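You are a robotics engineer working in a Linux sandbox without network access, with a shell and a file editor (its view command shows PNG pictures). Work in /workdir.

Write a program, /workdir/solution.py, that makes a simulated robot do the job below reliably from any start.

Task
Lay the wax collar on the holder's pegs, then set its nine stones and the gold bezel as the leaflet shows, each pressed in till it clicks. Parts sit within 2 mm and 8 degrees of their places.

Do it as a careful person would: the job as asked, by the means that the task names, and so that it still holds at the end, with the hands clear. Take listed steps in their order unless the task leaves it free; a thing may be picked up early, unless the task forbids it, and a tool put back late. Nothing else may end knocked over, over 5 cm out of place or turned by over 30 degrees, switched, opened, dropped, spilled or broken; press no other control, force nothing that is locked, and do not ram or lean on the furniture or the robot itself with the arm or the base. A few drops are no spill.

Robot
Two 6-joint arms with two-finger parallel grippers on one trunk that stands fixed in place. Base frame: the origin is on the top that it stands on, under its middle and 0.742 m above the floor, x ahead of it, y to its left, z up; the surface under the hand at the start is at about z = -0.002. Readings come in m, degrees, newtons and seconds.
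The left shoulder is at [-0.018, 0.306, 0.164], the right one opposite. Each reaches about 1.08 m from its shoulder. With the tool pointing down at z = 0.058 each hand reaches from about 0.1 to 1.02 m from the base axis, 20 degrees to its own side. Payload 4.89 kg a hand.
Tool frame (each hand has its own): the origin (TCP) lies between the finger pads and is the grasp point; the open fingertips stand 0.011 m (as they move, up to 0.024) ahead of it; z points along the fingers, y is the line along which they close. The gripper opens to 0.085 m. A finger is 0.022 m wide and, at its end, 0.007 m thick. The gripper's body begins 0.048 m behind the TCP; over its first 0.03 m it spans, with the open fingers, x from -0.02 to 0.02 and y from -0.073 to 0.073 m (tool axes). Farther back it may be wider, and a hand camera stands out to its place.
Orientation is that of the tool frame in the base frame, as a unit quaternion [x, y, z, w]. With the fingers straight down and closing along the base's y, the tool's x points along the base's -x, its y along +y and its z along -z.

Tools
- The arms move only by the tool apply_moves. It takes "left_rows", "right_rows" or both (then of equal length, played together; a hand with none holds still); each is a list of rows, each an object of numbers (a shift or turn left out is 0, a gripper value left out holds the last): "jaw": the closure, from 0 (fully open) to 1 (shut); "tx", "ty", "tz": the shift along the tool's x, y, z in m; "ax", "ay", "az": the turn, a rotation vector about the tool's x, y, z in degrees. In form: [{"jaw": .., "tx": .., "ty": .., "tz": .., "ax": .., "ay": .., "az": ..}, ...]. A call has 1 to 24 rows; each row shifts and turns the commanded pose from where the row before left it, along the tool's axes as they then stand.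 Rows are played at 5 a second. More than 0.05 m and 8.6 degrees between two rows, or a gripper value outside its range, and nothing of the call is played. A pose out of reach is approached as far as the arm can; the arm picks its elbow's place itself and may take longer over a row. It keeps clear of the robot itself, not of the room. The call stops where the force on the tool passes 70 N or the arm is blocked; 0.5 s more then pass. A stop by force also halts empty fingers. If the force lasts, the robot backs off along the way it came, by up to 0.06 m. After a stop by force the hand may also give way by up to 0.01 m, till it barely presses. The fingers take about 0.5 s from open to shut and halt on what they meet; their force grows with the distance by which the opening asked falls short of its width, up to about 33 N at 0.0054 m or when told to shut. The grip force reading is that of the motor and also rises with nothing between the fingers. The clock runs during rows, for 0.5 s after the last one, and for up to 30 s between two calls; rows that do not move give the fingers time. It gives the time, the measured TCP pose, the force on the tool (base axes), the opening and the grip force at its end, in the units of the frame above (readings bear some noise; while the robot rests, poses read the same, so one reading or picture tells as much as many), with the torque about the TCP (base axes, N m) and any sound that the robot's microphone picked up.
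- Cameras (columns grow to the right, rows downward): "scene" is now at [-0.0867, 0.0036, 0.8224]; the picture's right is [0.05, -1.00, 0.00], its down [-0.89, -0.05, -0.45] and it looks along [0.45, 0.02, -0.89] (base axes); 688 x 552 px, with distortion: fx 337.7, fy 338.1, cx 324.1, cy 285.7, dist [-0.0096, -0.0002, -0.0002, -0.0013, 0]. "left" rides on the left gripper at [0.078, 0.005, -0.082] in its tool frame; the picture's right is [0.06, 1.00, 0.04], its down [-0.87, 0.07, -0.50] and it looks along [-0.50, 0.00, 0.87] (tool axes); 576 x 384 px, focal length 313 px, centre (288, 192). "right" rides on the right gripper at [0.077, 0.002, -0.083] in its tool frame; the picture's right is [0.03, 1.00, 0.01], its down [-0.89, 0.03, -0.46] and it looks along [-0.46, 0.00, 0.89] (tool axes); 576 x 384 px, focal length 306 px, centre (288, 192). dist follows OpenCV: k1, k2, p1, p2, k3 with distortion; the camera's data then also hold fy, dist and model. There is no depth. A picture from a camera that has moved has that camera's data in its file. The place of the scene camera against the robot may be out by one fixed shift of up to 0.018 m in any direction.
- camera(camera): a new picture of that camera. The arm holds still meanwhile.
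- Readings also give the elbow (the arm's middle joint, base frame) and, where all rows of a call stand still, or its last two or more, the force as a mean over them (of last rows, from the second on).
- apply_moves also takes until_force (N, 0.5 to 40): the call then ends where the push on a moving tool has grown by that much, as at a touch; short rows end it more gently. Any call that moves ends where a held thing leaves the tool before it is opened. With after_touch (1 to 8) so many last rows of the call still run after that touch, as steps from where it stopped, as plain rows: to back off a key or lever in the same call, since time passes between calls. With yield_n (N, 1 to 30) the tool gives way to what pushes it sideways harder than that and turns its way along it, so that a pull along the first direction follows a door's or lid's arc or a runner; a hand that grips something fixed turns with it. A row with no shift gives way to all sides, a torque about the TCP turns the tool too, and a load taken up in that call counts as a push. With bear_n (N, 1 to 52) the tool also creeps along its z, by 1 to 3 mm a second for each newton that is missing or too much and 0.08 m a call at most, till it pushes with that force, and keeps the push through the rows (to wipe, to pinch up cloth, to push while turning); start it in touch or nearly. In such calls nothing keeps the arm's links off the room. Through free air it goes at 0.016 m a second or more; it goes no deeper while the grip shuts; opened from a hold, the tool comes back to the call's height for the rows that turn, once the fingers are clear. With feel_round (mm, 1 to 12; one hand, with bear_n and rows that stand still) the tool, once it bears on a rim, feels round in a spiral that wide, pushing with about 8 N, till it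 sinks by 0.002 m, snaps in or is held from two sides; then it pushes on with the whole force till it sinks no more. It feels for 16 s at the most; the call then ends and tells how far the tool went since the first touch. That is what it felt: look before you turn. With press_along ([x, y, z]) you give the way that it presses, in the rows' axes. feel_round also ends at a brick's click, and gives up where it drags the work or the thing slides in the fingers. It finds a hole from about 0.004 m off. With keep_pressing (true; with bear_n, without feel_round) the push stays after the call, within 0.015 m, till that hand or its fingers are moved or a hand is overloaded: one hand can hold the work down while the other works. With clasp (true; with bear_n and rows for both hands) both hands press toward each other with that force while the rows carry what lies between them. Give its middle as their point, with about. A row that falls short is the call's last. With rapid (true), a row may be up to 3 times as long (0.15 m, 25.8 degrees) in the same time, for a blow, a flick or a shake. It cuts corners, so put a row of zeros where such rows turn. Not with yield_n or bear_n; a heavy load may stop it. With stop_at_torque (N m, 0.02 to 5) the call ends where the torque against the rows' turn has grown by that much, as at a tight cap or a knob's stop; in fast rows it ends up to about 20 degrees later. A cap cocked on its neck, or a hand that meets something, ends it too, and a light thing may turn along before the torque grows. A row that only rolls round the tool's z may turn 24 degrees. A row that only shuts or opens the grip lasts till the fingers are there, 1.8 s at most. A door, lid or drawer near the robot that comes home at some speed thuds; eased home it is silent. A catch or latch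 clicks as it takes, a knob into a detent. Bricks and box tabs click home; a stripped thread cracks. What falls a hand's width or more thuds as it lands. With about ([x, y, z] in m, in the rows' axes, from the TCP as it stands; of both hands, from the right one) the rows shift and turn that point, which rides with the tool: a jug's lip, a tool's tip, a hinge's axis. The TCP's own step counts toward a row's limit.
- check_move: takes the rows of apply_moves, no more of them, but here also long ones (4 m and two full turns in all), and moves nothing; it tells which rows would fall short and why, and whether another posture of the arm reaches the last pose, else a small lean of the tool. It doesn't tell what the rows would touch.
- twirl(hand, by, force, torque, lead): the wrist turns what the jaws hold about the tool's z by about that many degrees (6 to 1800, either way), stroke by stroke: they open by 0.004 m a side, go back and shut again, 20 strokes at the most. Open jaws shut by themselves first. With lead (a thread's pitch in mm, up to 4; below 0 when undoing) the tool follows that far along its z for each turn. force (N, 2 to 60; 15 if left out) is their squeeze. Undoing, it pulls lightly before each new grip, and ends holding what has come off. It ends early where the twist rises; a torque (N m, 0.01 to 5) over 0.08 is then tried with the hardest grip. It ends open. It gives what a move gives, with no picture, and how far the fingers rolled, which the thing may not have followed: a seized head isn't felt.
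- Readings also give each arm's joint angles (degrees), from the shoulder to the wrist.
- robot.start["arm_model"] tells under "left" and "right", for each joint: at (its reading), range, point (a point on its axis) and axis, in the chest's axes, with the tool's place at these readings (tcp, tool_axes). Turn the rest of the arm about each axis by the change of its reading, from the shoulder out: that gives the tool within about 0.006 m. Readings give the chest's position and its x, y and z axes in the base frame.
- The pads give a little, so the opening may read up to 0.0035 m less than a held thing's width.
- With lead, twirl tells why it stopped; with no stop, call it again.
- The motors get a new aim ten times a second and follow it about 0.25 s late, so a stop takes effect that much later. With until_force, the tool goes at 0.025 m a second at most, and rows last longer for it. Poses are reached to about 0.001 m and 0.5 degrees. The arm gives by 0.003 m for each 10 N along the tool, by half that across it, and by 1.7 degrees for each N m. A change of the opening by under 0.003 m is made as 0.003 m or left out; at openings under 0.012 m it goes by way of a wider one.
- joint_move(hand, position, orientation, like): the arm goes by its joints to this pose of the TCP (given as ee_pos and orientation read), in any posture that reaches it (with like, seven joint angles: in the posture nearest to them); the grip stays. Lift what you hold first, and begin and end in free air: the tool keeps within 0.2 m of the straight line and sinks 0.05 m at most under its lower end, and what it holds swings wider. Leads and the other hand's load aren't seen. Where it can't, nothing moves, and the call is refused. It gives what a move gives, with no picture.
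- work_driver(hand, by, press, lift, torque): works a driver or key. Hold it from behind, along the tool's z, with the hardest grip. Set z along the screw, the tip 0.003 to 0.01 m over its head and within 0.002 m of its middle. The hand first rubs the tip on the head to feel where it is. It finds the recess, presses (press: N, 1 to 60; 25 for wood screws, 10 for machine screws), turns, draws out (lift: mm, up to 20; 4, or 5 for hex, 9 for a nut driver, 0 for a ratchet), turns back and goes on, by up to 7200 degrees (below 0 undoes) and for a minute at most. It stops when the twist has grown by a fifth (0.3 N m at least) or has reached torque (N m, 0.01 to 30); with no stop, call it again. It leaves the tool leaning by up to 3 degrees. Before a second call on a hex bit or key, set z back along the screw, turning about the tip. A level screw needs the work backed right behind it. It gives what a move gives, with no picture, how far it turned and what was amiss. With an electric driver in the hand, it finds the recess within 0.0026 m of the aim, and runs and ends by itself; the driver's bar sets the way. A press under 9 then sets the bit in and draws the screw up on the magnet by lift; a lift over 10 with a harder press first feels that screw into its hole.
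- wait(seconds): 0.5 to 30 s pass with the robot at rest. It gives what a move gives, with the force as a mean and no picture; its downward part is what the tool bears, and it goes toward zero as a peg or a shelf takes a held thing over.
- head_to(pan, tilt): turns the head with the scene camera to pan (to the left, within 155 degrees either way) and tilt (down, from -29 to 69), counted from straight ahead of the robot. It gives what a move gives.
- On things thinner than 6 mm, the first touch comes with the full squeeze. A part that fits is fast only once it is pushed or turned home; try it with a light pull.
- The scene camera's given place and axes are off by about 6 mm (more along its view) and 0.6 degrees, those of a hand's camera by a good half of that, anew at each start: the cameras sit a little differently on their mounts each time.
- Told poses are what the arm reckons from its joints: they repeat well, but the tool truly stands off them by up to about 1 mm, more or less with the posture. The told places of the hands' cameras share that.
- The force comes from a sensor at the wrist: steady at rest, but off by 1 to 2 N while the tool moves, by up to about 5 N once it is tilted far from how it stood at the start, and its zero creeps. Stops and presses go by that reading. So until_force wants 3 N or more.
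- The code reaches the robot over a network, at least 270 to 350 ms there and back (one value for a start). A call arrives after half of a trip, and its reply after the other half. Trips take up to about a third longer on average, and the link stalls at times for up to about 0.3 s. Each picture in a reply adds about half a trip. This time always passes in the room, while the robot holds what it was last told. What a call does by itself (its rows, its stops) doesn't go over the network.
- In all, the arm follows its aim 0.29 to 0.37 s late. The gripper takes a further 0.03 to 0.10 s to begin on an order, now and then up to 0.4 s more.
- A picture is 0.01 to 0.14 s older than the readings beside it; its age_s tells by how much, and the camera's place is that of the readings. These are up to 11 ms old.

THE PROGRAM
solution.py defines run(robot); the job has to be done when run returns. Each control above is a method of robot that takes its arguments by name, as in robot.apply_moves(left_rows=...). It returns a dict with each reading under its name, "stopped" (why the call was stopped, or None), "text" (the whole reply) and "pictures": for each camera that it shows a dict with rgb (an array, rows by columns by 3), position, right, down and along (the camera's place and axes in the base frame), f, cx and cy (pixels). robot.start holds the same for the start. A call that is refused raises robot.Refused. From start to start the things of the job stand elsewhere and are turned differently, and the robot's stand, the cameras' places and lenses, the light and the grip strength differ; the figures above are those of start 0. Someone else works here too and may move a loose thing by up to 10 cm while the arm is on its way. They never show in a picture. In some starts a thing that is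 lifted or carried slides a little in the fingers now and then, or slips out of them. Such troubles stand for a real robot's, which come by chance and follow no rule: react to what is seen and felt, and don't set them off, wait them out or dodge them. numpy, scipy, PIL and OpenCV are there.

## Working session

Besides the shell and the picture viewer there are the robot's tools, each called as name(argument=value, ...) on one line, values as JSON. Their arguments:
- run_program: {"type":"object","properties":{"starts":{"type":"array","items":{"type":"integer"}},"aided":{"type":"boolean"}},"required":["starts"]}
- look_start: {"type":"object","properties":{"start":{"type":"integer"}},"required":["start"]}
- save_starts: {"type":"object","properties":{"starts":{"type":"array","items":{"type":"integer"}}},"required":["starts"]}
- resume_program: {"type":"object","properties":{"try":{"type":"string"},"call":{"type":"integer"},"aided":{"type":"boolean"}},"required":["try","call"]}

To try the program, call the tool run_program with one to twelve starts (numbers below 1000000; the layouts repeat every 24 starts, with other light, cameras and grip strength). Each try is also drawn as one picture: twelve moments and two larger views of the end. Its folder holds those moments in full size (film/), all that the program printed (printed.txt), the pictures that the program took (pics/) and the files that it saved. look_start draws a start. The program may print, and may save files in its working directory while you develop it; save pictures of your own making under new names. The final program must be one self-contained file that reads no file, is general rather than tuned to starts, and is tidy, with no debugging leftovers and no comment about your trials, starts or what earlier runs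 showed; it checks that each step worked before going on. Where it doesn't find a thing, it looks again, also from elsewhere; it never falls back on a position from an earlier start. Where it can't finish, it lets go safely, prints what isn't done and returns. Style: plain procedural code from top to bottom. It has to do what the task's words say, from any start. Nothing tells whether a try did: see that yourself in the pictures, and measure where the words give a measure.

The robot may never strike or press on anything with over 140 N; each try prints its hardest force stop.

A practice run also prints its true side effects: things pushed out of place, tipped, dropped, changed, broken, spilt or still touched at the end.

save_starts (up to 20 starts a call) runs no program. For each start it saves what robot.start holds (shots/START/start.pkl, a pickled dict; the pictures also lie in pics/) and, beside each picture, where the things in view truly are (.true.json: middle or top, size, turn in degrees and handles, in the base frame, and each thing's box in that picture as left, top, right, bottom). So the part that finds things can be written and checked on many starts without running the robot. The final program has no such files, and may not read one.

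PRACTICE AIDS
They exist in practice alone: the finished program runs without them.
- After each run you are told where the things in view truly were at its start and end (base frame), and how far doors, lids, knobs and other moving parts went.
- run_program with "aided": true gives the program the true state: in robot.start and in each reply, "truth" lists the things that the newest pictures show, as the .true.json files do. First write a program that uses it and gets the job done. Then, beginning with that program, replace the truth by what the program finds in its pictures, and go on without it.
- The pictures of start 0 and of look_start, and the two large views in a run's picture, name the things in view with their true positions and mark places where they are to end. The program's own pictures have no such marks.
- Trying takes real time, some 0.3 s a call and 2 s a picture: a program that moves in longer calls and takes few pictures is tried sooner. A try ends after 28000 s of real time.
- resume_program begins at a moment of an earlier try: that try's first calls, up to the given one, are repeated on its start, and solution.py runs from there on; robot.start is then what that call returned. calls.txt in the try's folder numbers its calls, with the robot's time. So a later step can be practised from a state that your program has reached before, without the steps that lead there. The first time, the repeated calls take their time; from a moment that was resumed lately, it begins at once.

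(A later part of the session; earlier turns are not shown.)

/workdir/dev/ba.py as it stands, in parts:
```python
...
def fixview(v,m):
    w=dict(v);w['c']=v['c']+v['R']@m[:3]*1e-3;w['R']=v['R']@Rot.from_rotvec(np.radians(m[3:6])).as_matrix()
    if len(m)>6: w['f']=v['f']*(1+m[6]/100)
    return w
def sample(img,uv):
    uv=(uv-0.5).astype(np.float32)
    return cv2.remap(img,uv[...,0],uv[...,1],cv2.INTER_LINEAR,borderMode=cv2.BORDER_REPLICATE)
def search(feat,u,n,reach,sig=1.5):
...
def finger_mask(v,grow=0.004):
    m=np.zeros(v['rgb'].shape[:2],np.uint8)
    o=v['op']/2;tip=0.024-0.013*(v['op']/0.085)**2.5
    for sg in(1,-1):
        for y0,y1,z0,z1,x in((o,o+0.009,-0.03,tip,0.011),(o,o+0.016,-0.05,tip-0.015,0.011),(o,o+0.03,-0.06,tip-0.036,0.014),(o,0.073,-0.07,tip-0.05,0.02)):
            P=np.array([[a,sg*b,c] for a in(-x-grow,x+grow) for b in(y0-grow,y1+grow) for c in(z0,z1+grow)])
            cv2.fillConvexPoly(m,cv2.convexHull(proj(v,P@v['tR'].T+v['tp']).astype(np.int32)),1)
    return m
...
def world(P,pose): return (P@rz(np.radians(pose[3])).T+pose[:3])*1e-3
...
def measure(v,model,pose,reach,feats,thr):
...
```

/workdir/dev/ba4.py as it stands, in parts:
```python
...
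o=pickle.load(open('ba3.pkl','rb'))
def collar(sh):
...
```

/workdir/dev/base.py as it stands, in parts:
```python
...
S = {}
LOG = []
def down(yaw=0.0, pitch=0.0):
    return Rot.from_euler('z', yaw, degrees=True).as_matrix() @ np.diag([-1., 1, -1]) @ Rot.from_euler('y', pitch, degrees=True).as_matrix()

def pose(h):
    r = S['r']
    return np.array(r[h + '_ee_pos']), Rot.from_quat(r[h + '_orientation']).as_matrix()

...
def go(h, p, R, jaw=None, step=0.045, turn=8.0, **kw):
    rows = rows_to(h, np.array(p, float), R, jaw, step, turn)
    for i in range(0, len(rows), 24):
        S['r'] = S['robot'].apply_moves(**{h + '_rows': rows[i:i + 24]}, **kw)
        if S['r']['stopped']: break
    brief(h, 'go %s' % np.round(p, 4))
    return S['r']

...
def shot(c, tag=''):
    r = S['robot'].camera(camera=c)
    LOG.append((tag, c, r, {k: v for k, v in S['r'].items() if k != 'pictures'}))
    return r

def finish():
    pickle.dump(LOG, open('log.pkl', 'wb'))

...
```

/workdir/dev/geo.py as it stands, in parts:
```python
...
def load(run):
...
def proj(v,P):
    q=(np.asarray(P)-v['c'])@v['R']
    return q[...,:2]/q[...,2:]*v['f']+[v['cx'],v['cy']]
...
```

View /workdir/view/a.png

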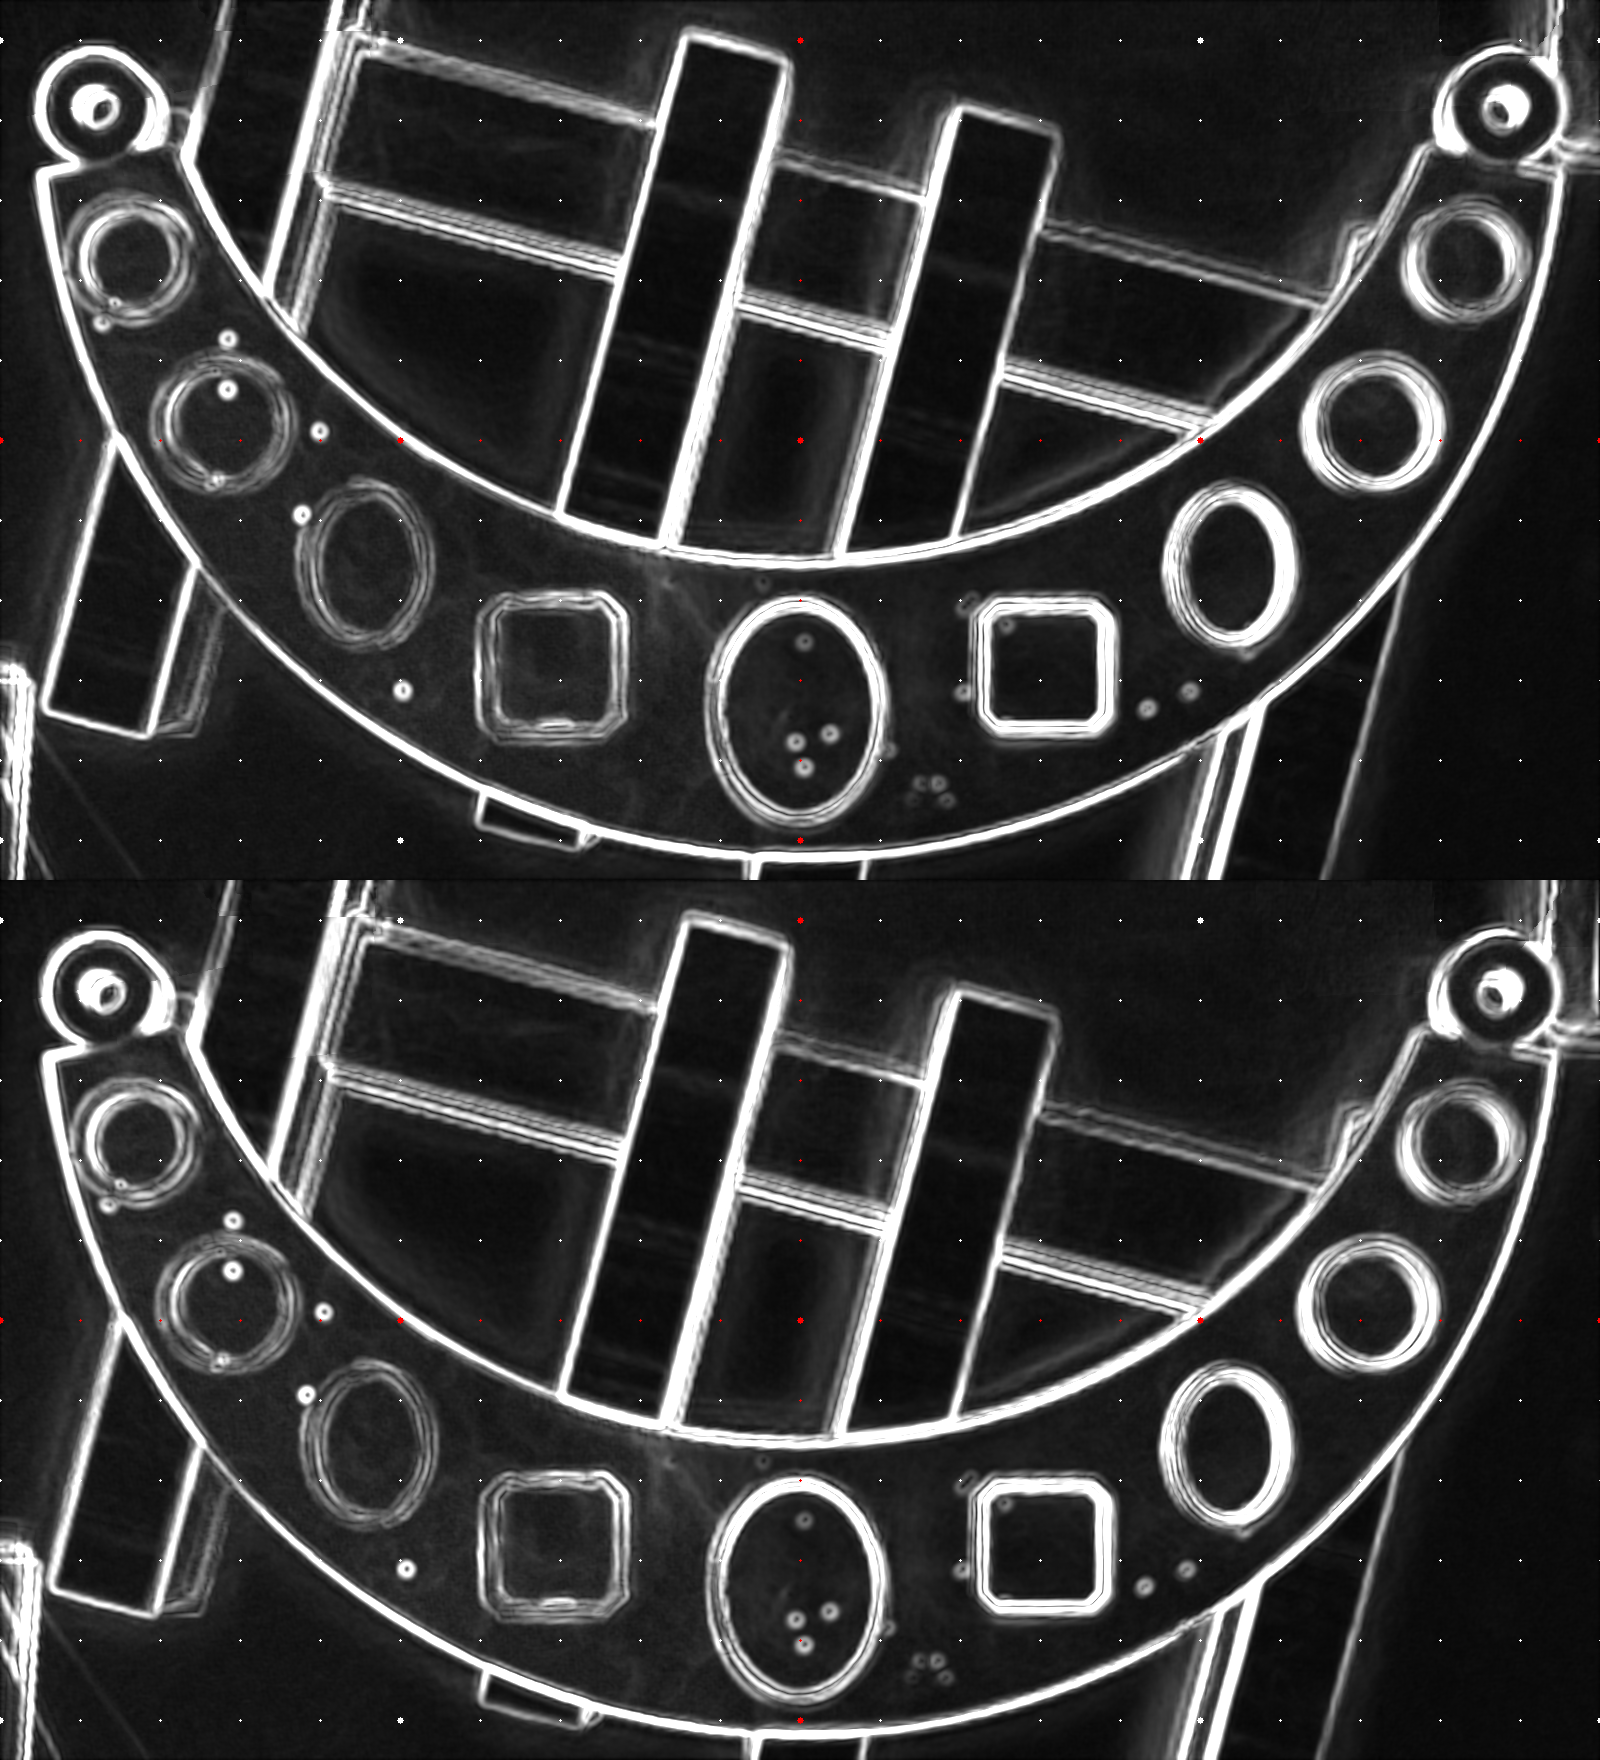

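```bash
cd /workdir/dev && cat > ba5.py <<'E'
from ba4 import *
def metric(v,P,lam):
    im=v['rgb'].astype(np.float32);u=proj(v,P);ok=(u[:,0]>2)&(u[:,0]<574)&(u[:,1]>2)&(u[:,1]<382);u=u[ok]
    u=u[v['mask'][u[:,1].astype(int),u[:,0].astype(int)]==0]
    c=sample(im,u[None])[0];c/=np.linalg.norm(c,axis=1)[:,None]
    sat=c.max(1)-c.min(1);F=np.median(c[sat>=np.median(sat)],0);F/=np.linalg.norm(F)
    return (im@(np.eye(3)-(1-lam)*np.outer(F,F))).astype(np.float32),F
def collar2(p):
    R,w0,w1,w2,th,ae,re=p
    return collar(np.r_[R+w0,w1,w2,0,R-w0,-w1,-w2,0,75,th,R,ae,re,0,0])
if __name__=='__main__':
 o4=pickle.load(open('ba4.pkl','rb'))
 for lam in(0,.25):
  for run in o:
    V=[fixview(v,o[run][18:24]) for v in load(run) if v['tag']=='collar']
    x=np.r_[88.5,18.3,-10.6,1.5,4.5,81.2,6.8,o4[run][15:19]]
    a=np.radians(np.linspace(-70,70,60))
    for v in V:
        v['mask']=finger_mask(v);v['f1'],F=metric(v,world(88.5*np.c_[np.sin(a),-np.cos(a),0*a],x[7:11]),lam)
    x=np.r_[x,np.zeros(4*len(V))]
    for it,reach in enumerate((4,3,2,2)):
        M=[measure(v,collar2(x[:7]),x[7:11]+x[11+4*i:15+4*i],reach,[v['f1']],1.5) for i,v in enumerate(V)]
        def res(x,split=False):
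            xy,nr,zt,zb,_=collar2(x[:7]);r=[]
            for i,(v,(ok,fa,e,n)) in enumerate(zip(V,M)):
                u=proj(v,world(np.c_[xy,np.where(fa,zb,zt)],x[7:11]+x[11+4*i:15+4*i]))
                r.append(((u-e)*n).sum(1)[ok])
            return np.concatenate(r+[x[11:]/np.tile([.15,.15,.15,.05],len(V))*2])
        x=least_squares(res,x,loss='soft_l1',f_scale=.3,max_nfev=8).x
    print(lam,run,x[:11].round(2),np.median(abs(res(x))).round(3),F.round(2))
E
python3 ba5.py
cat > ba6.py <<'E'
from ba5 import *
def stone(kind,sh):
    a,b,hw,hd,ch=sh
    if kind=='square': ring=np.array([[sx*p,sy*q] for sx in(1,-1) for sy in(1,-1) for p,q in((a,a-ch),(a-ch,a))])
    else:
        t=np.arange(40)*np.pi/20;ring=np.c_[a*np.cos(t),(a if kind=='white' else b)*np.sin(t)]
    L=[(1,0),(1,hw)]+([(np.cos(t),hw+hd*np.sin(t)) for t in(.4,.8,1.2)] if kind!='bezel' else [])
    return np.vstack([np.c_[ring*k,np.full(len(ring),z)] for k,z in L])
def hull(u,N=48):
    i=cv2.convexHull(u.astype(np.float32),returnPoints=False)[:,0];j=np.roll(i,-1)
    d=u[j]-u[i];L=np.linalg.norm(d,axis=1);cs=np.r_[0,np.cumsum(L)];s=(np.arange(N)+.5)/N*cs[-1]
    k=np.searchsorted(cs,s)-1;t=(s-cs[k])/L[k]
    return i[k],j[k],t[:,None],np.c_[d[k,1],-d[k,0]]/L[k,None]
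T=dict(large=([338,-301,4,32],[9,12.3,9,2.5,0]),square=([449,-284,-2,-54],[7,7,8.5,2,1.5]),white=([429,-120,-2,0],[5.5,5.5,8.5,2,0]),oval=([209,-110,-2,107],[6,8.2,8.5,2,0]),bezel=([564,-302,-2,96],[14,17.5,7,0,0]))
for kind,(p0,s0) in T.items():
 for lam in(.1,.3):
  for run in o:
    if kind=='large' and '24' in run: continue
    V=[fixview(v,o[run][18:24]) for v in load(run) if v['tag']==kind]
    x=np.r_[s0,p0].astype(float);x0=x.copy()
    for v in V: v['mask']=finger_mask(v)
    x=np.r_[x,np.zeros(3*len(V))]
    for it,reach in enumerate((6,4,3,2,2,2)):
        M=[]
        for q,v in enumerate(V):
            p=x[5:9]+np.r_[x[9+3*q:12+3*q],0]
            P=stone(kind,x[:5]);f,F=metric(v,world(P*([.9,.9,1] if kind=='bezel' else [.6,.6,1]),p),lam)
            u=proj(v,world(P,p));i,j,t,n=hull(u);u=u[i]*(1-t)+u[j]*t
            d,g=search(f,u,n,reach);M.append((g>1,i,j,t,u+d[:,None]*n,n))
        def res(x):
            P=stone(kind,x[:5]);r=[]
            for q,(v,(ok,i,j,t,e,n)) in enumerate(zip(V,M)):
                r.append(((proj(v,world(P[i]*(1-t)+P[j]*t,x[5:9]+np.r_[x[9+3*q:12+3*q],0]))-e)*n).sum(1)[ok])
            return np.concatenate(r+[(x[:5]-x0[:5])*(10 if it<2 else .1),[(x[8]-x0[8])*.01],x[9:]*4])
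        x=least_squares(res,x,loss='soft_l1',f_scale=.3,max_nfev=12).x
    print(kind,lam,run[4:],x[:9].round(2),np.median(abs(res(x))).round(3),F.round(2))
E
python3 ba6.py
```

```text
0 005_start0 [ 89.    18.26 -11.26   1.6    4.    81.12   6.8  251.89 224.07  14.08 -86.45] 0.152 [0.16 0.82 0.55]
0 005_start24 [ 89.7   18.54 -12.     2.28   3.6   80.96   6.92 251.9  223.52  13.01 -86.44] 0.132 [0.06 0.92 0.39]
0 005_start48 [ 88.82  18.56 -12.08   2.08   3.47  80.96   6.83 250.5  223.41  14.8  -86.69] 0.158 [0.14 0.89 0.44]
0.25 005_start0 [ 89.02  18.24 -11.3    1.62   4.28  81.17   6.79 251.9  224.07  14.15 -86.41] 0.143 [0.16 0.82 0.55]
0.25 005_start24 [ 89.69  18.53 -11.99   2.28   3.59  80.96   6.93 251.89 223.51  13.04 -86.44] 0.133 [0.06 0.92 0.39]
0.25 005_start48 [ 88.81  18.55 -12.09   2.08   3.53  80.97   6.84 250.5  223.4   14.85 -86.67] 0.156 [0.14 0.89 0.44]
large 0.1 start0 [   8.65   11.8     7.82    2.2    -0.    338.21 -301.29    4.51   31.91] 0.151 [0.83 0.52 0.2 ]
large 0.1 start48 [   8.63   11.86    7.81    2.5    -0.    337.37 -300.98    4.11   30.74] 0.143 [0.84 0.52 0.12]
large 0.3 start0 [   9.16   12.31    7.75    2.45   -0.    338.36 -301.31    5.2    31.92] 0.149 [0.83 0.52 0.2 ]
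large 0.3 start48 [   9.28   12.46    6.77    2.5    -0.    337.47 -301.02    5.04   31.44] 0.215 [0.84 0.52 0.13]
square 0.1 start0 [   6.77    7.      6.93    2.84    1.37  449.53 -283.33   -0.82  -53.64] 0.086 [0.9  0.31 0.31]
square 0.1 start24 [   6.76    7.      7.02    2.98    1.26  449.15 -283.5    -1.22  -53.23] 0.095 [0.95 0.21 0.22]
square 0.1 start48 [   6.76    7.      7.36    2.14    1.36  448.74 -283.09   -1.58  -53.87] 0.105 [0.92 0.3  0.26]
square 0.3 start0 [   6.77    7.      6.92    2.87    1.37  449.54 -283.32   -0.83  -53.64] 0.075 [0.9  0.31 0.31]
square 0.3 start24 [   6.76    7.      7.02    2.97    1.26  449.15 -283.5    -1.23  -53.23] 0.095 [0.95 0.21 0.22]
square 0.3 start48 [   6.76    7.      7.37    2.12    1.36  448.74 -283.09   -1.59  -53.87] 0.107 [0.92 0.3  0.26]
white 0.1 start0 [   5.4     5.5     7.76    2.29    0.    429.78 -119.67   -0.93   10.13] 0.094 [0.57 0.58 0.58]
white 0.1 start24 [   5.38    5.5     8.07    1.71   -0.    429.23 -119.7    -1.14    5.64] 0.102 [0.59 0.6  0.54]
white 0.1 start48 [   5.42    5.5     7.73    2.39    0.    428.66 -119.32   -1.7    17.81] 0.097 [0.59 0.61 0.53]
white 0.3 start0 [   5.37    5.5     8.03    2.14    0.    429.78 -119.66   -1.16   49.88] 0.11 [0.57 0.58 0.58]
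white 0.3 start24 [   5.36    5.5     7.76    2.48   -0.    429.21 -119.71   -1.2    24.56] 0.13 [0.59 0.6  0.54]
white 0.3 start48 [   5.37    5.5     7.65    2.62   -0.    428.69 -119.29   -1.81   15.86] 0.096 [0.59 0.61 0.53]
oval 0.1 start0 [   5.76    8.09    6.88    2.84   -0.    209.77 -109.32   -1.04  106.61] 0.123 [0.55 0.33 0.77]
oval 0.1 start24 [   5.87    8.12    6.86    3.09   -0.    209.26 -109.54   -1.19  106.54] 0.125 [0.54 0.31 0.78]
oval 0.1 start48 [   5.84    8.16    6.93    2.88   -0.    208.81 -109.61   -1.52  106.41] 0.123 [0.57 0.34 0.74]
oval 0.3 start0 [   5.77    8.11    6.86    2.86    0.    209.78 -109.31   -1.05  106.66] 0.124 [0.55 0.33 0.77]
oval 0.3 start24 [   5.83    8.15    7.42    1.95    0.    209.31 -109.51   -1.17  106.14] 0.105 [0.54 0.31 0.78]
oval 0.3 start48 [   5.84    8.17    7.09    2.62   -0.    208.82 -109.6    -1.51  106.34] 0.097 [0.58 0.34 0.74]
bezel 0.1 start0 [  14.02   17.28    7.38    0.     -0.    564.36 -301.69   -1.6    95.72] 0.156 [0.76 0.6  0.27]
bezel 0.1 start24 [  14.05   17.34    7.35   -0.     -0.    563.82 -301.57   -1.54   95.9 ] 0.157 [0.78 0.59 0.21]
bezel 0.1 start48 [  14.13   17.42    7.25    0.     -0.    563.7  -301.27   -2.41   96.12] 0.213 [0.74 0.62 0.24]
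bezel 0.3 start0 [  14.06   17.3     7.19    0.      0.    564.4  -301.71   -1.61   95.56] 0.142 [0.76 0.6  0.26]
bezel 0.3 start24 [  14.09   17.37    7.18   -0.      0.    563.85 -301.58   -1.53   95.8 ] 0.165 [0.78 0.59 0.21]
bezel 0.3 start48 [  14.23   17.45    6.87    0.     -0.    563.73 -301.23   -2.33   95.76] 0.199 [0.74 0.62 0.25]
```

```bash
cd /workdir/dev && cat > ba7.py <<'E'
from ba5 import *
o4=pickle.load(open('ba4.pkl','rb'))
rows={}
for run in o:
    V=[fixview(v,o[run][18:24]) for v in load(run) if v['tag']=='collar']
    sh=np.r_[88.5,18.3,-11.7,2.0,3.9,81.05,6.8]
    a=np.radians(np.linspace(-70,70,60))
    for k,v in enumerate(V):
        x=o4[run][15:19].copy()
        v['mask']=finger_mask(v);v['f1'],F=metric(v,world(88.5*np.c_[np.sin(a),-np.cos(a),0*a],x),.15)
        for reach in(5,3,2,2):
            ok,fa,e,n=measure(v,collar2(sh),x,reach,[v['f1']],1.5);xy,nr,zt,zb,_=collar2(sh)
            res=lambda x:((proj(v,world(np.c_[xy,np.where(fa,zb,zt)],x))-e)*n).sum(1)[ok]
            x=least_squares(res,x,loss='soft_l1',f_scale=.3).x
        rows.setdefault(k,[np.round(v['q']).astype(int)[[0,1,3,4,5,6]]]).append(np.r_[x,np.median(abs(res(x)))].round(2))
for r in rows.values(): print(*r)
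E
python3 ba7.py
```

```text
[ 55  36  83 103  70  52] [251.77 224.04  15.12 -86.41   0.13] [251.08 223.49  15.25 -86.46   0.13] [250.35 223.52  15.5  -86.57   0.13]
[ 56  34  85 107  74  55] [251.62 223.98  15.26 -86.41   0.13] [251.36 223.77  15.59 -86.48   0.11] [250.31 223.51  15.65 -86.62   0.21]
[ 56  34  85 107  74  55] [251.67 223.98  15.21 -86.41   0.12] [251.39 223.77  15.52 -86.46   0.11] [250.25 223.51  15.64 -86.59   0.22]
[ 58  33  84 108  76  49] [251.64 223.97  15.07 -86.38   0.17] [251.09 223.62  15.37 -86.48   0.12] [250.13 223.38  15.45 -86.67   0.23]
[ 58  33  84 108  76  49] [251.56 224.06  15.07 -86.38   0.17] [251.15 223.71  15.46 -86.51   0.12] [250.14 223.3   15.52 -86.66   0.25]
[ 58  33  84 108  76  49] [251.58 224.07  15.09 -86.36   0.16] [251.14 223.72  15.44 -86.52   0.11] [250.15 223.31  15.53 -86.67   0.23]
[ 58  33  84 108  76  49] [251.58 224.04  15.07 -86.4    0.17] [251.07 223.43  15.42 -86.37   0.15] [250.14 223.3   15.52 -86.67   0.23]
[ 58  33  84 108  76  49] [251.57 224.07  15.   -86.36   0.17] [251.08 223.41  15.38 -86.37   0.15] [250.15 223.39  15.55 -86.68   0.22]
[ 58  33  84 108  76  49] [251.57 224.04  15.09 -86.41   0.18] [251.1  223.42  15.42 -86.38   0.14] [250.14 223.4   15.52 -86.66   0.24]
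[ 58  33  84 108  76  49] [251.58 224.06  15.02 -86.39   0.15] [251.08 223.41  15.38 -86.36   0.16] [250.15 223.3   15.56 -86.66   0.24]
[ 58  33  84 108  76  49] [251.58 224.06  15.   -86.37   0.16] [251.09 223.42  15.39 -86.37   0.16] [250.14 223.4   15.53 -86.68   0.23]
[ 58  33  84 108  76  49] [251.58 224.06  15.1  -86.36   0.17] [251.09 223.43  15.41 -86.37   0.15] [250.14 223.3   15.52 -86.67   0.23]
[ 58  33  84 108  76  49] [251.58 224.04  15.07 -86.38   0.16] [251.08 223.42  15.37 -86.37   0.15] [250.14 223.31  15.51 -86.68   0.26]
[ 58  33  84 108  76  49] [251.59 224.06  15.11 -86.38   0.15] [251.09 223.42  15.39 -86.37   0.17] [250.14 223.4   15.52 -86.67   0.23]
[ 58  33  84 108  76  49] [251.56 224.04  15.08 -86.4    0.17] [251.08 223.42  15.4  -86.38   0.16] [250.12 223.29  15.48 -86.72   0.23]
[ 58  33  84 108  76  49] [251.57 224.07  15.09 -86.36   0.16] [251.08 223.42  15.39 -86.37   0.16] [250.14 223.31  15.49 -86.68   0.22]
```

```bash
cd /workdir && cat dev/base.py > solution.py; cat >> solution.py <<'E'

def run(robot):
    S['robot'] = robot; S['r'] = robot.start
    LOG.append(('start', None, robot.start, None))
    for h, sg in (('left', 1), ('right', -1)):
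        p, R = pose(h)
        go(h, [p[0], p[1], 0.36], R)
        go(h, [0.40, 0.45 * sg, 0.36], down())
    for h, sg in (('left', 1), ('right', -1)):
        for x, y, z, pitch in ((0.36, 0.15, 0.25, 5), (0.28, 0.15, 0.25, 38), (0.36, 0.40, 0.25, 35), (0.42, 0.45, 0.27, 5)):
            go(h, [x, y * sg, z], down(0, pitch)); shot(h, 'survey')
    shot('scene', 'scene')
    finish()
    print(' ' * 3000)
E
```

```text
(no output)
```

run_program(starts=[0,1,2,3,4,5,6,7,8,9,10,11], aided=true)

```text
start 0: the program ran to its end; ended at 28 s after 21 calls; force stops 0; side effects: none; picture: runs/006_start0/film.png
truly, at the start (base frame, m): wax collar model middle [0.194, 0.22, 0.015], turned -87.0 degrees; large oval stone middle [0.338, -0.301, 0.01], turned 32.0 degrees; square stone middle [0.198, -0.231, 0.003], turned -154.0 degrees; square stone middle [0.449, -0.284, 0.003], turned -54.0 degrees; small oval stone middle [0.209, -0.11, 0.003], turned 107.0 degrees; small oval stone middle [0.128, -0.207, 0.003], turned -35.0 degrees; round stone middle [0.421, -0.243, 0.003], turned -153.0 degrees; small round stone middle [0.429, -0.12, 0.003], turned -3.0 degrees; beaded bezel middle [0.564, -0.302, 0.002], turned 96.0 degrees; leaflet middle [0.527, 0.138, 0.13], turned -97.0 degrees; shellac jar middle [0.619, -0.39, 0.049], turned -99.0 degrees; stone sorting board middle [0.318, -0.275, 0.001], turned -84.0 degrees
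truly, at the end (base frame, m): wax collar model middle [0.194, 0.22, 0.015], turned -87.0 degrees; large oval stone middle [0.338, -0.301, 0.01], turned 32.0 degrees; square stone middle [0.198, -0.231, 0.003], turned -154.0 degrees; square stone middle [0.449, -0.284, 0.003], turned -54.0 degrees; small oval stone middle [0.209, -0.11, 0.003], turned 107.0 degrees; small oval stone middle [0.128, -0.207, 0.003], turned -35.0 degrees; round stone middle [0.421, -0.243, 0.003], turned -153.0 degrees; small round stone middle [0.429, -0.12, 0.003], turned -3.0 degrees; beaded bezel middle [0.564, -0.302, 0.002], turned 96.0 degrees; shellac jar middle [0.619, -0.39, 0.049], turned -99.0 degrees; stone paper carton middle [0.636, 0.517, 0.033], turned -98.0 degrees; stone sorting board middle [0.318, -0.275, 0.001], turned -84.0 degrees; leaflet middle [0.527, 0.138, 0.13], turned -97.0 degrees; model rest middle [0.191, 0.224, 0.005], turned -101.0 degrees

start 1: the program ran to its end; ended at 30 s after 21 calls; force stops 0; side effects: none; picture: runs/006_start1/film.png
truly, at the start (base frame, m): wax collar model middle [0.23, 0.419, 0.015], turned -44.0 degrees; large oval stone middle [0.338, -0.035, 0.003], turned 125.0 degrees; square stone middle [0.362, -0.231, 0.008], turned 180.0 degrees; small oval stone middle [0.429, -0.288, 0.003], turned 123.0 degrees; round stone middle [0.32, -0.124, 0.008], turned -19.0 degrees; round stone middle [0.419, -0.016, 0.003], turned -154.0 degrees; small round stone middle [0.403, -0.119, 0.003], turned 135.0 degrees; beaded bezel middle [0.403, -0.355, 0.001], turned -123.0 degrees; leaflet middle [0.571, 0.193, 0.141], turned -85.0 degrees; shellac jar middle [0.674, -0.338, 0.049], turned -64.0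 degrees; stone sorting board middle [0.301, -0.171, 0.0], turned -91.0 degrees
truly, at the end (base frame, m): wax collar model middle [0.23, 0.419, 0.015], turned -44.0 degrees; large oval stone middle [0.338, -0.035, 0.003], turned 125.0 degrees; square stone middle [0.362, -0.231, 0.008], turned 180.0 degrees; square stone middle [0.258, 0.282, 0.003], turned -4.0 degrees; small oval stone middle [0.429, -0.288, 0.003], turned 123.0 degrees; round stone middle [0.32, -0.124, 0.008], turned -19.0 degrees; round stone middle [0.419, -0.016, 0.003], turned -154.0 degrees; small round stone middle [0.403, -0.119, 0.003], turned 135.0 degrees; small round stone middle [0.16, 0.08, 0.003], turned -103.0 degrees; beaded bezel middle [0.403, -0.355, 0.001], turned -123.0 degrees; stone paper carton middle [0.551, 0.619, 0.033], turned -109.0 degrees; model rest middle [0.226, 0.426, 0.004], turned -67.0 degrees; leaflet middle [0.571, 0.193, 0.141], turned -85.0 degrees; shellac jar middle [0.674, -0.338, 0.049], turned -64.0 degrees; rubber pad middle [0.401, -0.699, 0.012], turned -82.0 degrees; wooden block middle [0.401, -0.699, 0.003], turned -82.0 degrees

start 2: the program ran to its end; ended at 30 s after 21 calls; force stops 0; side effects: none; picture: runs/006_start2/film.png
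truly, at the start (base frame, m): wax collar model middle [0.255, 0.443, 0.016], turned -120.0 degrees; large oval stone middle [0.443, 0.055, 0.005], turned 143.0 degrees; square stone middle [0.16, 0.199, 0.004], turned 8.0 degrees; square stone middle [0.1, -0.252, 0.004], turned -35.0 degrees; small oval stone middle [0.173, -0.007, 0.004], turned 6.0 degrees; small oval stone middle [0.173, -0.139, 0.004], turned 109.0 degrees; round stone middle [0.332, -0.011, 0.004], turned 166.0 degrees; round stone middle [0.267, -0.254, 0.004], turned 88.0 degrees; small round stone middle [0.416, -0.161, 0.004], turned -95.0 degrees; small round stone middle [0.317, -0.061, 0.01], turned 40.0 degrees; beaded bezel middle [0.109, 0.048, 0.003], turned 120.0 degrees; leaflet middle [0.584, 0.214, 0.135], turned -88.0 degrees; stone paper carton middle [0.598, 0.648, 0.034], turned -128.0 degrees; model rest middle [0.246, 0.443, 0.006], turned -102.0 degrees; shellac jar middle [0.622, -0.339, 0.047], turned -152.0 degrees; stone sorting board middle [0.312, -0.139, 0.002], turned -97.0 degrees
truly, at the end (base frame, m): wax collar model middle [0.255, 0.443, 0.016], turned -120.0 degrees; large oval stone middle [0.443, 0.055, 0.005], turned 143.0 degrees; square stone middle [0.16, 0.199, 0.004], turned 8.0 degrees; square stone middle [0.1, -0.252, 0.004], turned -35.0 degrees; small oval stone middle [0.173, -0.007, 0.004], turned 6.0 degrees; small oval stone middle [0.173, -0.139, 0.004], turned 109.0 degrees; round stone middle [0.332, -0.011, 0.004], turned 166.0 degrees; round stone middle [0.267, -0.254, 0.004], turned 88.0 degrees; small round stone middle [0.416, -0.161, 0.004], turned -95.0 degrees; small round stone middle [0.317, -0.061, 0.01], turned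 40.0 degrees; beaded bezel middle [0.109, 0.048, 0.003], turned 120.0 degrees; model rest middle [0.246, 0.443, 0.006], turned -102.0 degrees; shellac jar middle [0.622, -0.339, 0.047], turned -152.0 degrees; talc jar middle [0.607, -0.592, 0.047], turned -109.0 degrees; leaflet middle [0.584, 0.214, 0.135], turned -88.0 degrees; rubber pad middle [0.365, -0.689, 0.014], turned -114.0 degrees

start 3: the program ran to its end; ended at 28 s after 21 calls; force stops 0; side effects: none; picture: runs/006_start3/film.png
truly, at the start (base frame, m): wax collar model middle [0.321, 0.326, 0.016], turned 110.0 degrees; large oval stone middle [0.351, 0.044, 0.005], turned 155.0 degrees; square stone middle [0.321, -0.126, 0.004], turned -178.0 degrees; square stone middle [0.31, -0.273, 0.011], turned 92.0 degrees; small oval stone middle [0.359, -0.123, 0.004], turned 11.0 degrees; round stone middle [0.246, -0.189, 0.011], turned -161.0 degrees; round stone middle [0.366, -0.298, 0.004], turned 145.0 degrees; small round stone middle [0.304, -0.056, 0.004], turned 98.0 degrees; small round stone middle [0.013, -0.25, 0.004], turned -10.0 degrees; beaded bezel middle [0.103, 0.049, 0.003], turned 80.0 degrees; shellac jar middle [0.583, -0.364, 0.046], turned -148.0 degrees; leaflet middle [0.523, -0.061, 0.142], turned -89.0 degrees; talc jar middle [0.576, -0.766, 0.046], turned -68.0 degrees; model rest middle [0.303, 0.302, 0.006], turned -58.0 degrees
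truly, at the end (base frame, m): wax collar model middle [0.321, 0.326, 0.016], turned 110.0 degrees; large oval stone middle [0.351, 0.044, 0.005], turned 155.0 degrees; square stone middle [0.321, -0.126, 0.004], turned -178.0 degrees; square stone middle [0.31, -0.273, 0.011], turned 92.0 degrees; small oval stone middle [0.217, -0.418, 0.004], turned -48.0 degrees; small oval stone middle [0.359, -0.123, 0.004], turned 11.0 degrees; round stone middle [0.246, -0.189, 0.011], turned -161.0 degrees; round stone middle [0.366, -0.298, 0.004], turned 145.0 degrees; small round stone middle [0.304, -0.056, 0.004], turned 98.0 degrees; small round stone middle [0.013, -0.25, 0.004], turned -10.0 degrees; beaded bezel middle [0.103, 0.049, 0.003], turned 80.0 degrees; stone paper carton middle [0.485, 0.497, 0.036], turned -50.0 degrees; shellac jar middle [0.583, -0.364, 0.046], turned -148.0 degrees; model rest middle [0.303, 0.302, 0.006], turned -58.0 degrees; stone sorting board middle [0.236, -0.272, 0.002], turned -102.0 degrees; talc jar middle [0.576, -0.766, 0.046], turned -68.0 degrees

start 4: the program ran to its end; ended at 32 s after 21 calls; force stops 0; side effects: none; picture: runs/006_start4/film.png
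truly, at the start (base frame, m): wax collar model middle [0.315, 0.317, 0.009], turned -46.0 degrees; large oval stone middle [0.455, -0.353, -0.002], turned 141.0 degrees; square stone middle [0.257, -0.181, 0.004], turned -22.0 degrees; small oval stone middle [0.092, -0.002, -0.003], turned -28.0 degrees; small oval stone middle [0.424, -0.172, -0.003], turned -33.0 degrees; round stone middle [0.147, -0.132, -0.003], turned 60.0 degrees; round stone middle [0.41, -0.27, -0.003], turned 89.0 degrees; small round stone middle [0.409, -0.219, -0.003], turned -106.0 degrees; small round stone middle [0.434, 0.044, -0.003], turned 3.0 degrees; beaded bezel middle [0.26, -0.35, -0.004], turned 69.0 degrees; leaflet middle [0.599, 0.029, 0.126], turned -97.0 degrees; shellac jar middle [0.611, -0.353, 0.045], turned -95.0 degrees; talc jar middle [0.523, -0.695, 0.045], turned -154.0 degrees
truly, at the end (base frame, m): wax collar model middle [0.315, 0.317, 0.009], turned -46.0 degrees; large oval stone middle [0.455, -0.353, -0.002], turned 141.0 degrees; square stone middle [0.257, -0.181, 0.004], turned -22.0 degrees; small oval stone middle [0.092, -0.002, -0.003], turned -28.0 degrees; small oval stone middle [0.424, -0.172, -0.003], turned -33.0 degrees; round stone middle [0.147, -0.132, -0.003], turned 60.0 degrees; round stone middle [0.41, -0.27, -0.003], turned 89.0 degrees; small round stone middle [0.409, -0.219, -0.003], turned -106.0 degrees; small round stone middle [0.434, 0.044, -0.003], turned 3.0 degrees; beaded bezel middle [0.26, -0.35, -0.004], turned 69.0 degrees; shellac jar middle [0.611, -0.353, 0.045], turned -95.0 degrees; model rest middle [0.313, 0.314, -0.001], turned -52.0 degrees; talc jar middle [0.523, -0.695, 0.045], turned -154.0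 degrees; stone paper carton middle [0.704, 0.533, 0.025], turned -105.0 degrees; stone sorting board middle [0.299, -0.205, -0.005], turned -93.0 degrees; rubber pad middle [0.308, -0.783, 0.008], turned -108.0 degrees

start 5: the program ran to its end; ended at 29 s after 21 calls; force stops 0; side effects: none; picture: runs/006_start5/film.png
truly, at the start (base frame, m): 
truly, at the end (base frame, m):

start 6: the program ran to its end; ended at 28 s after 21 calls; force stops 0; side effects: none; picture: runs/006_start6/film.png
truly, at the start (base frame, m): wax collar model middle [0.296, 0.353, 0.016], turned -140.0 degrees; large oval stone middle [0.176, -0.126, 0.012], turned -148.0 degrees; square stone middle [0.419, -0.353, 0.005], turned 7.0 degrees; square stone middle [0.078, -0.202, 0.005], turned -171.0 degrees; small oval stone middle [0.096, -0.259, 0.005], turned -1.0 degrees; small oval stone middle [0.359, -0.047, 0.005], turned -58.0 degrees; round stone middle [0.218, -0.245, 0.011], turned -83.0 degrees; round stone middle [0.421, -0.184, 0.005], turned -23.0 degrees; small round stone middle [0.275, -0.092, 0.011], turned 101.0 degrees; small round stone middle [0.35, -0.257, 0.005], turned 19.0 degrees; beaded bezel middle [0.12, -0.048, 0.004], turned -40.0 degrees; leaflet middle [0.521, 0.128, 0.138], turned -99.0 degrees; shellac jar middle [0.526, -0.362, 0.051], turned -76.0 degrees; talc jar middle [0.521, -0.667, 0.051], turned -90.0 degrees; stone sorting board middle [0.243, -0.171, 0.003], turned -92.0 degrees
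truly, at the end (base frame, m): wax collar model middle [0.296, 0.353, 0.016], turned -140.0 degrees; large oval stone middle [0.176, -0.126, 0.012], turned -148.0 degrees; square stone middle [0.419, -0.353, 0.005], turned 7.0 degrees; square stone middle [0.078, -0.202, 0.005], turned -171.0 degrees; small oval stone middle [0.096, -0.259, 0.005], turned -1.0 degrees; small oval stone middle [0.359, -0.047, 0.005], turned -58.0 degrees; round stone middle [0.218, -0.245, 0.011], turned -83.0 degrees; round stone middle [0.421, -0.184, 0.005], turned -23.0 degrees; small round stone middle [0.275, -0.092, 0.011], turned 101.0 degrees; small round stone middle [0.35, -0.257, 0.005], turned 19.0 degrees; beaded bezel middle [0.12, -0.048, 0.004], turned -40.0 degrees; shellac jar middle [0.526, -0.362, 0.051], turned -76.0 degrees; model rest middle [0.296, 0.354, 0.006], turned -140.0 degrees; talc jar middle [0.521, -0.667, 0.051], turned -90.0 degrees; stone paper carton middle [0.619, 0.555, 0.034], turned -104.0 degrees; leaflet middle [0.521, 0.128, 0.138], turned -99.0 degrees

start 7: the program ran to its end; ended at 30 s after 21 calls; force stops 0; side effects: none; picture: runs/006_start7/film.png
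truly, at the start (base frame, m): wax collar model middle [0.284, 0.33, 0.008], turned -65.0 degrees; large oval stone middle [0.078, 0.042, -0.002], turned 146.0 degrees; square stone middle [0.123, 0.118, -0.003], turned -150.0 degrees; square stone middle [0.249, -0.391, -0.003], turned -151.0 degrees; small oval stone middle [0.393, 0.174, -0.003], turned 33.0 degrees; small oval stone middle [0.124, -0.026, -0.003], turned -49.0 degrees; round stone middle [0.311, -0.145, -0.003], turned 121.0 degrees; round stone middle [0.169, -0.049, -0.003], turned -152.0 degrees; small round stone middle [0.333, -0.38, -0.003], turned 116.0 degrees; small round stone middle [0.291, -0.073, -0.003], turned 2.0 degrees; beaded bezel middle [0.138, -0.164, 0.001], turned -58.0 degrees; shellac jar middle [0.555, -0.369, 0.039], turned -137.0 degrees; leaflet middle [0.516, 0.017, 0.134], turned -96.0 degrees; model rest middle [0.28, 0.328, -0.002], turned -70.0 degrees; stone paper carton middle [0.583, 0.554, 0.029], turned -49.0 degrees
truly, at the end (base frame, m): wax collar model middle [0.284, 0.33, 0.008], turned -65.0 degrees; large oval stone middle [0.078, 0.042, -0.002], turned 146.0 degrees; square stone middle [0.123, 0.118, -0.003], turned -150.0 degrees; square stone middle [0.249, -0.391, -0.003], turned -151.0 degrees; small oval stone middle [0.393, 0.174, -0.003], turned 33.0 degrees; small oval stone middle [0.124, -0.026, -0.003], turned -49.0 degrees; round stone middle [0.311, -0.145, -0.003], turned 121.0 degrees; round stone middle [0.169, -0.049, -0.003], turned -152.0 degrees; small round stone middle [0.333, -0.38, -0.003], turned 116.0 degrees; small round stone middle [0.291, -0.073, -0.003], turned 2.0 degrees; beaded bezel middle [0.138, -0.164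, 0.001], turned -58.0 degrees; shellac jar middle [0.555, -0.369, 0.039], turned -137.0 degrees; stone paper carton middle [0.583, 0.554, 0.029], turned -49.0 degrees; model rest middle [0.28, 0.328, -0.002], turned -70.0 degrees; talc jar middle [0.454, -0.73, 0.039], turned -91.0 degrees

start 8: the program ran to its end; ended at 28 s after 21 calls; force stops 0; side effects: none; picture: runs/006_start8/film.png
truly, at the start (base frame, m): wax collar model middle [0.227, 0.285, 0.011], turned -106.0 degrees; large oval stone middle [0.156, 0.033, 0.001], turned -178.0 degrees; square stone middle [0.389, 0.089, 0.0], turned 44.0 degrees; square stone middle [0.359, -0.401, 0.0], turned -132.0 degrees; small oval stone middle [0.315, -0.12, 0.0], turned -171.0 degrees; small oval stone middle [0.439, -0.357, 0.0], turned -81.0 degrees; round stone middle [0.257, -0.284, 0.006], turned -137.0 degrees; round stone middle [0.413, 0.013, 0.0], turned 163.0 degrees; small round stone middle [0.429, 0.087, 0.0], turned -40.0 degrees; small round stone middle [0.158, -0.362, 0.006], turned 88.0 degrees; beaded bezel middle [0.097, -0.105, -0.002], turned -124.0 degrees; shellac jar middle [0.545, -0.459, 0.048], turned -81.0 degrees; leaflet middle [0.561, 0.003, 0.119], turned -97.0 degrees; stone sorting board middle [0.218, -0.269, -0.002], turned -86.0 degrees
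truly, at the end (base frame, m): wax collar model middle [0.227, 0.285, 0.011], turned -106.0 degrees; large oval stone middle [0.156, 0.033, 0.001], turned -178.0 degrees; square stone middle [0.389, 0.089, 0.0], turned 44.0 degrees; square stone middle [0.359, -0.401, 0.0], turned -132.0 degrees; small oval stone middle [0.315, -0.12, 0.0], turned -171.0 degrees; small oval stone middle [0.439, -0.357, 0.0], turned -81.0 degrees; round stone middle [0.257, -0.284, 0.006], turned -137.0 degrees; round stone middle [0.413, 0.013, 0.0], turned 163.0 degrees; small round stone middle [0.429, 0.087, 0.0], turned -40.0 degrees; beaded bezel middle [0.097, -0.105, -0.002], turned -124.0 degrees; shellac jar middle [0.545, -0.459, 0.048], turned -81.0 degrees; stone paper carton middle [0.588, 0.518, 0.032], turned -105.0 degrees; talc jar middle [0.496, -0.706, 0.048], turned -76.0 degrees; model rest middle [0.226, 0.285, 0.001], turned -106.0 degrees; stone sorting board middle [0.218, -0.269, -0.002], turned -86.0 degrees

start 9: the program ran to its end; ended at 29 s after 21 calls; force stops 0; side effects: none; picture: runs/006_start9/film.png
truly, at the start (base frame, m): wax collar model middle [0.348, -0.254, 0.011], turned 97.0 degrees; large oval stone middle [0.222, -0.33, 0.0], turned -177.0 degrees; square stone middle [0.352, -0.42, 0.0], turned -139.0 degrees; square stone middle [0.232, -0.131, 0.0], turned 145.0 degrees; small oval stone middle [0.383, 0.148, 0.0], turned 70.0 degrees; round stone middle [0.229, 0.066, 0.0], turned 167.0 degrees; round stone middle [0.168, -0.273, 0.0], turned 132.0 degrees; small round stone middle [0.19, 0.314, 0.006], turned 7.0 degrees; small round stone middle [0.416, 0.065, 0.0], turned -10.0 degrees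; beaded bezel middle [0.461, -0.439, -0.002], turned 167.0 degrees; leaflet middle [0.584, -0.118, 0.136], turned -85.0 degrees; shellac jar middle [0.676, -0.494, 0.046], turned -107.0 degrees; model rest middle [0.347, -0.254, 0.001], turned 101.0 degrees
truly, at the end (base frame, m): wax collar model middle [0.348, -0.254, 0.011], turned 97.0 degrees; large oval stone middle [0.222, -0.33, 0.0], turned -177.0 degrees; square stone middle [0.352, -0.42, 0.0], turned -139.0 degrees; square stone middle [0.232, -0.131, 0.0], turned 145.0 degrees; small oval stone middle [0.383, 0.148, 0.0], turned 70.0 degrees; round stone middle [0.229, 0.066, 0.0], turned 167.0 degrees; round stone middle [0.168, -0.273, 0.0], turned 132.0 degrees; small round stone middle [0.19, 0.314, 0.006], turned 7.0 degrees; small round stone middle [0.416, 0.065, 0.0], turned -10.0 degrees; beaded bezel middle [0.461, -0.439, -0.002], turned 167.0 degrees; model rest middle [0.347, -0.254, 0.001], turned 101.0 degrees; shellac jar middle [0.676, -0.494, 0.046], turned -107.0 degrees; stone paper carton middle [0.669, 0.496, 0.031], turned -100.0 degrees; stone sorting board middle [0.255, 0.305, -0.003], turned 49.0 degrees; leaflet middle [0.584, -0.118, 0.136], turned -85.0 degrees; talc jar middle [0.625, -0.777, 0.046], turned -144.0 degrees

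start 10: the program ran to its end; ended at 30 s after 21 calls; force stops 0; side effects: none; picture: runs/006_start10/film.png
truly, at the start (base frame, m): wax collar model middle [0.238, 0.4, 0.016], turned -102.0 degrees; large oval stone middle [0.138, 0.124, 0.005], turned -38.0 degrees; square stone middle [0.074, 0.101, 0.005], turned 157.0 degrees; square stone middle [0.162, 0.178, 0.005], turned -164.0 degrees; small oval stone middle [0.176, 0.255, 0.005], turned -37.0 degrees; small oval stone middle [0.346, -0.121, 0.005], turned -140.0 degrees; round stone middle [0.336, -0.299, 0.005], turned -20.0 degrees; round stone middle [0.396, 0.08, 0.005], turned -58.0 degrees; small round stone middle [0.115, 0.009, 0.005], turned -76.0 degrees; small round stone middle [0.379, 0.128, 0.005], turned 1.0 degrees; beaded bezel middle [0.112, -0.114, 0.003], turned 42.0 degrees; leaflet middle [0.558, 0.105, 0.14], turned -92.0 degrees; stone paper carton middle [0.622, 0.642, 0.036], turned -55.0 degrees; model rest middle [0.235, 0.406, 0.006], turned -115.0 degrees; stone sorting board middle [0.271, -0.197, 0.002], turned -135.0 degrees; shellac jar middle [0.568, -0.359, 0.049], turned -152.0 degrees
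truly, at the end (base frame, m): wax collar model middle [0.238, 0.4, 0.016], turned -102.0 degrees; large oval stone middle [0.138, 0.124, 0.005], turned -38.0 degrees; square stone middle [0.074, 0.101, 0.005], turned 157.0 degrees; square stone middle [0.162, 0.178, 0.005], turned -164.0 degrees; small oval stone middle [0.176, 0.255, 0.005], turned -37.0 degrees; small oval stone middle [0.346, -0.121, 0.005], turned -140.0 degrees; round stone middle [0.336, -0.299, 0.005], turned -20.0 degrees; round stone middle [0.396, 0.08, 0.005], turned -58.0 degrees; small round stone middle [0.115, 0.009, 0.005], turned -76.0 degrees; small round stone middle [0.379, 0.128, 0.005], turned 1.0 degrees; beaded bezel middle [0.112, -0.114, 0.003], turned 42.0 degrees; shellac jar middle [0.568, -0.359, 0.049], turned -152.0 degrees; model rest middle [0.235, 0.406, 0.006], turned -115.0 degrees; talc jar middle [0.558, -0.649, 0.049], turned -104.0 degrees; stone paper carton middle [0.622, 0.642, 0.036], turned -55.0 degrees; stone sorting board middle [0.271, -0.197, 0.002], turned -135.0 degrees

start 11: the program ran to its end; ended at 31 s after 21 calls; force stops 0; side effects: none; picture: runs/006_start11/film.png
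truly, at the start (base frame, m): wax collar model middle [0.15, 0.21, 0.016], turned -96.0 degrees; large oval stone middle [0.464, -0.355, 0.005], turned -93.0 degrees; square stone middle [0.309, -0.27, 0.01], turned -132.0 degrees; square stone middle [0.126, -0.018, 0.004], turned -44.0 degrees; small oval stone middle [0.387, -0.1, 0.004], turned -59.0 degrees; round stone middle [0.373, -0.351, 0.007], turned 19.0 degrees; round stone middle [0.396, -0.023, 0.004], turned -64.0 degrees; small round stone middle [0.49, -0.18, 0.004], turned -140.0 degrees; beaded bezel middle [0.173, -0.068, 0.003], turned 104.0 degrees; leaflet middle [0.552, 0.075, 0.134], turned -82.0 degrees; shellac jar middle [0.623, -0.362, 0.051], turned -40.0 degrees; talc jar middle [0.662, -0.701, 0.051], turned -52.0 degrees; rubber pad middle [0.437, -0.822, 0.013], turned -73.0 degrees; wooden block middle [0.437, -0.822, 0.004], turned -73.0 degrees; stone sorting board middle [0.299, -0.253, 0.002], turned -90.0 degrees
truly, at the end (base frame, m): wax collar model middle [0.15, 0.21, 0.016], turned -96.0 degrees; large oval stone middle [0.464, -0.355, 0.005], turned -93.0 degrees; square stone middle [0.309, -0.27, 0.01], turned -132.0 degrees; square stone middle [0.126, -0.018, 0.004], turned -44.0 degrees; small oval stone middle [0.387, -0.1, 0.004], turned -59.0 degrees; small oval stone middle [0.278, -0.449, 0.004], turned 110.0 degrees; round stone middle [0.373, -0.351, 0.007], turned 19.0 degrees; round stone middle [0.396, -0.023, 0.004], turned -64.0 degrees; small round stone middle [0.49, -0.18, 0.004], turned -140.0 degrees; beaded bezel middle [0.173, -0.068, 0.003], turned 104.0 degrees; stone paper carton middle [0.557, 0.54, 0.032], turned -44.0 degrees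; shellac jar middle [0.623, -0.362, 0.051], turned -40.0 degrees; stone sorting board middle [0.299, -0.253, 0.002], turned -90.0 degrees; talc jar middle [0.662, -0.701, 0.051], turned -52.0 degrees; leaflet middle [0.552, 0.075, 0.134], turned -82.0 degrees; model rest middle [0.155, 0.213, 0.006], turned -115.0 degrees
```

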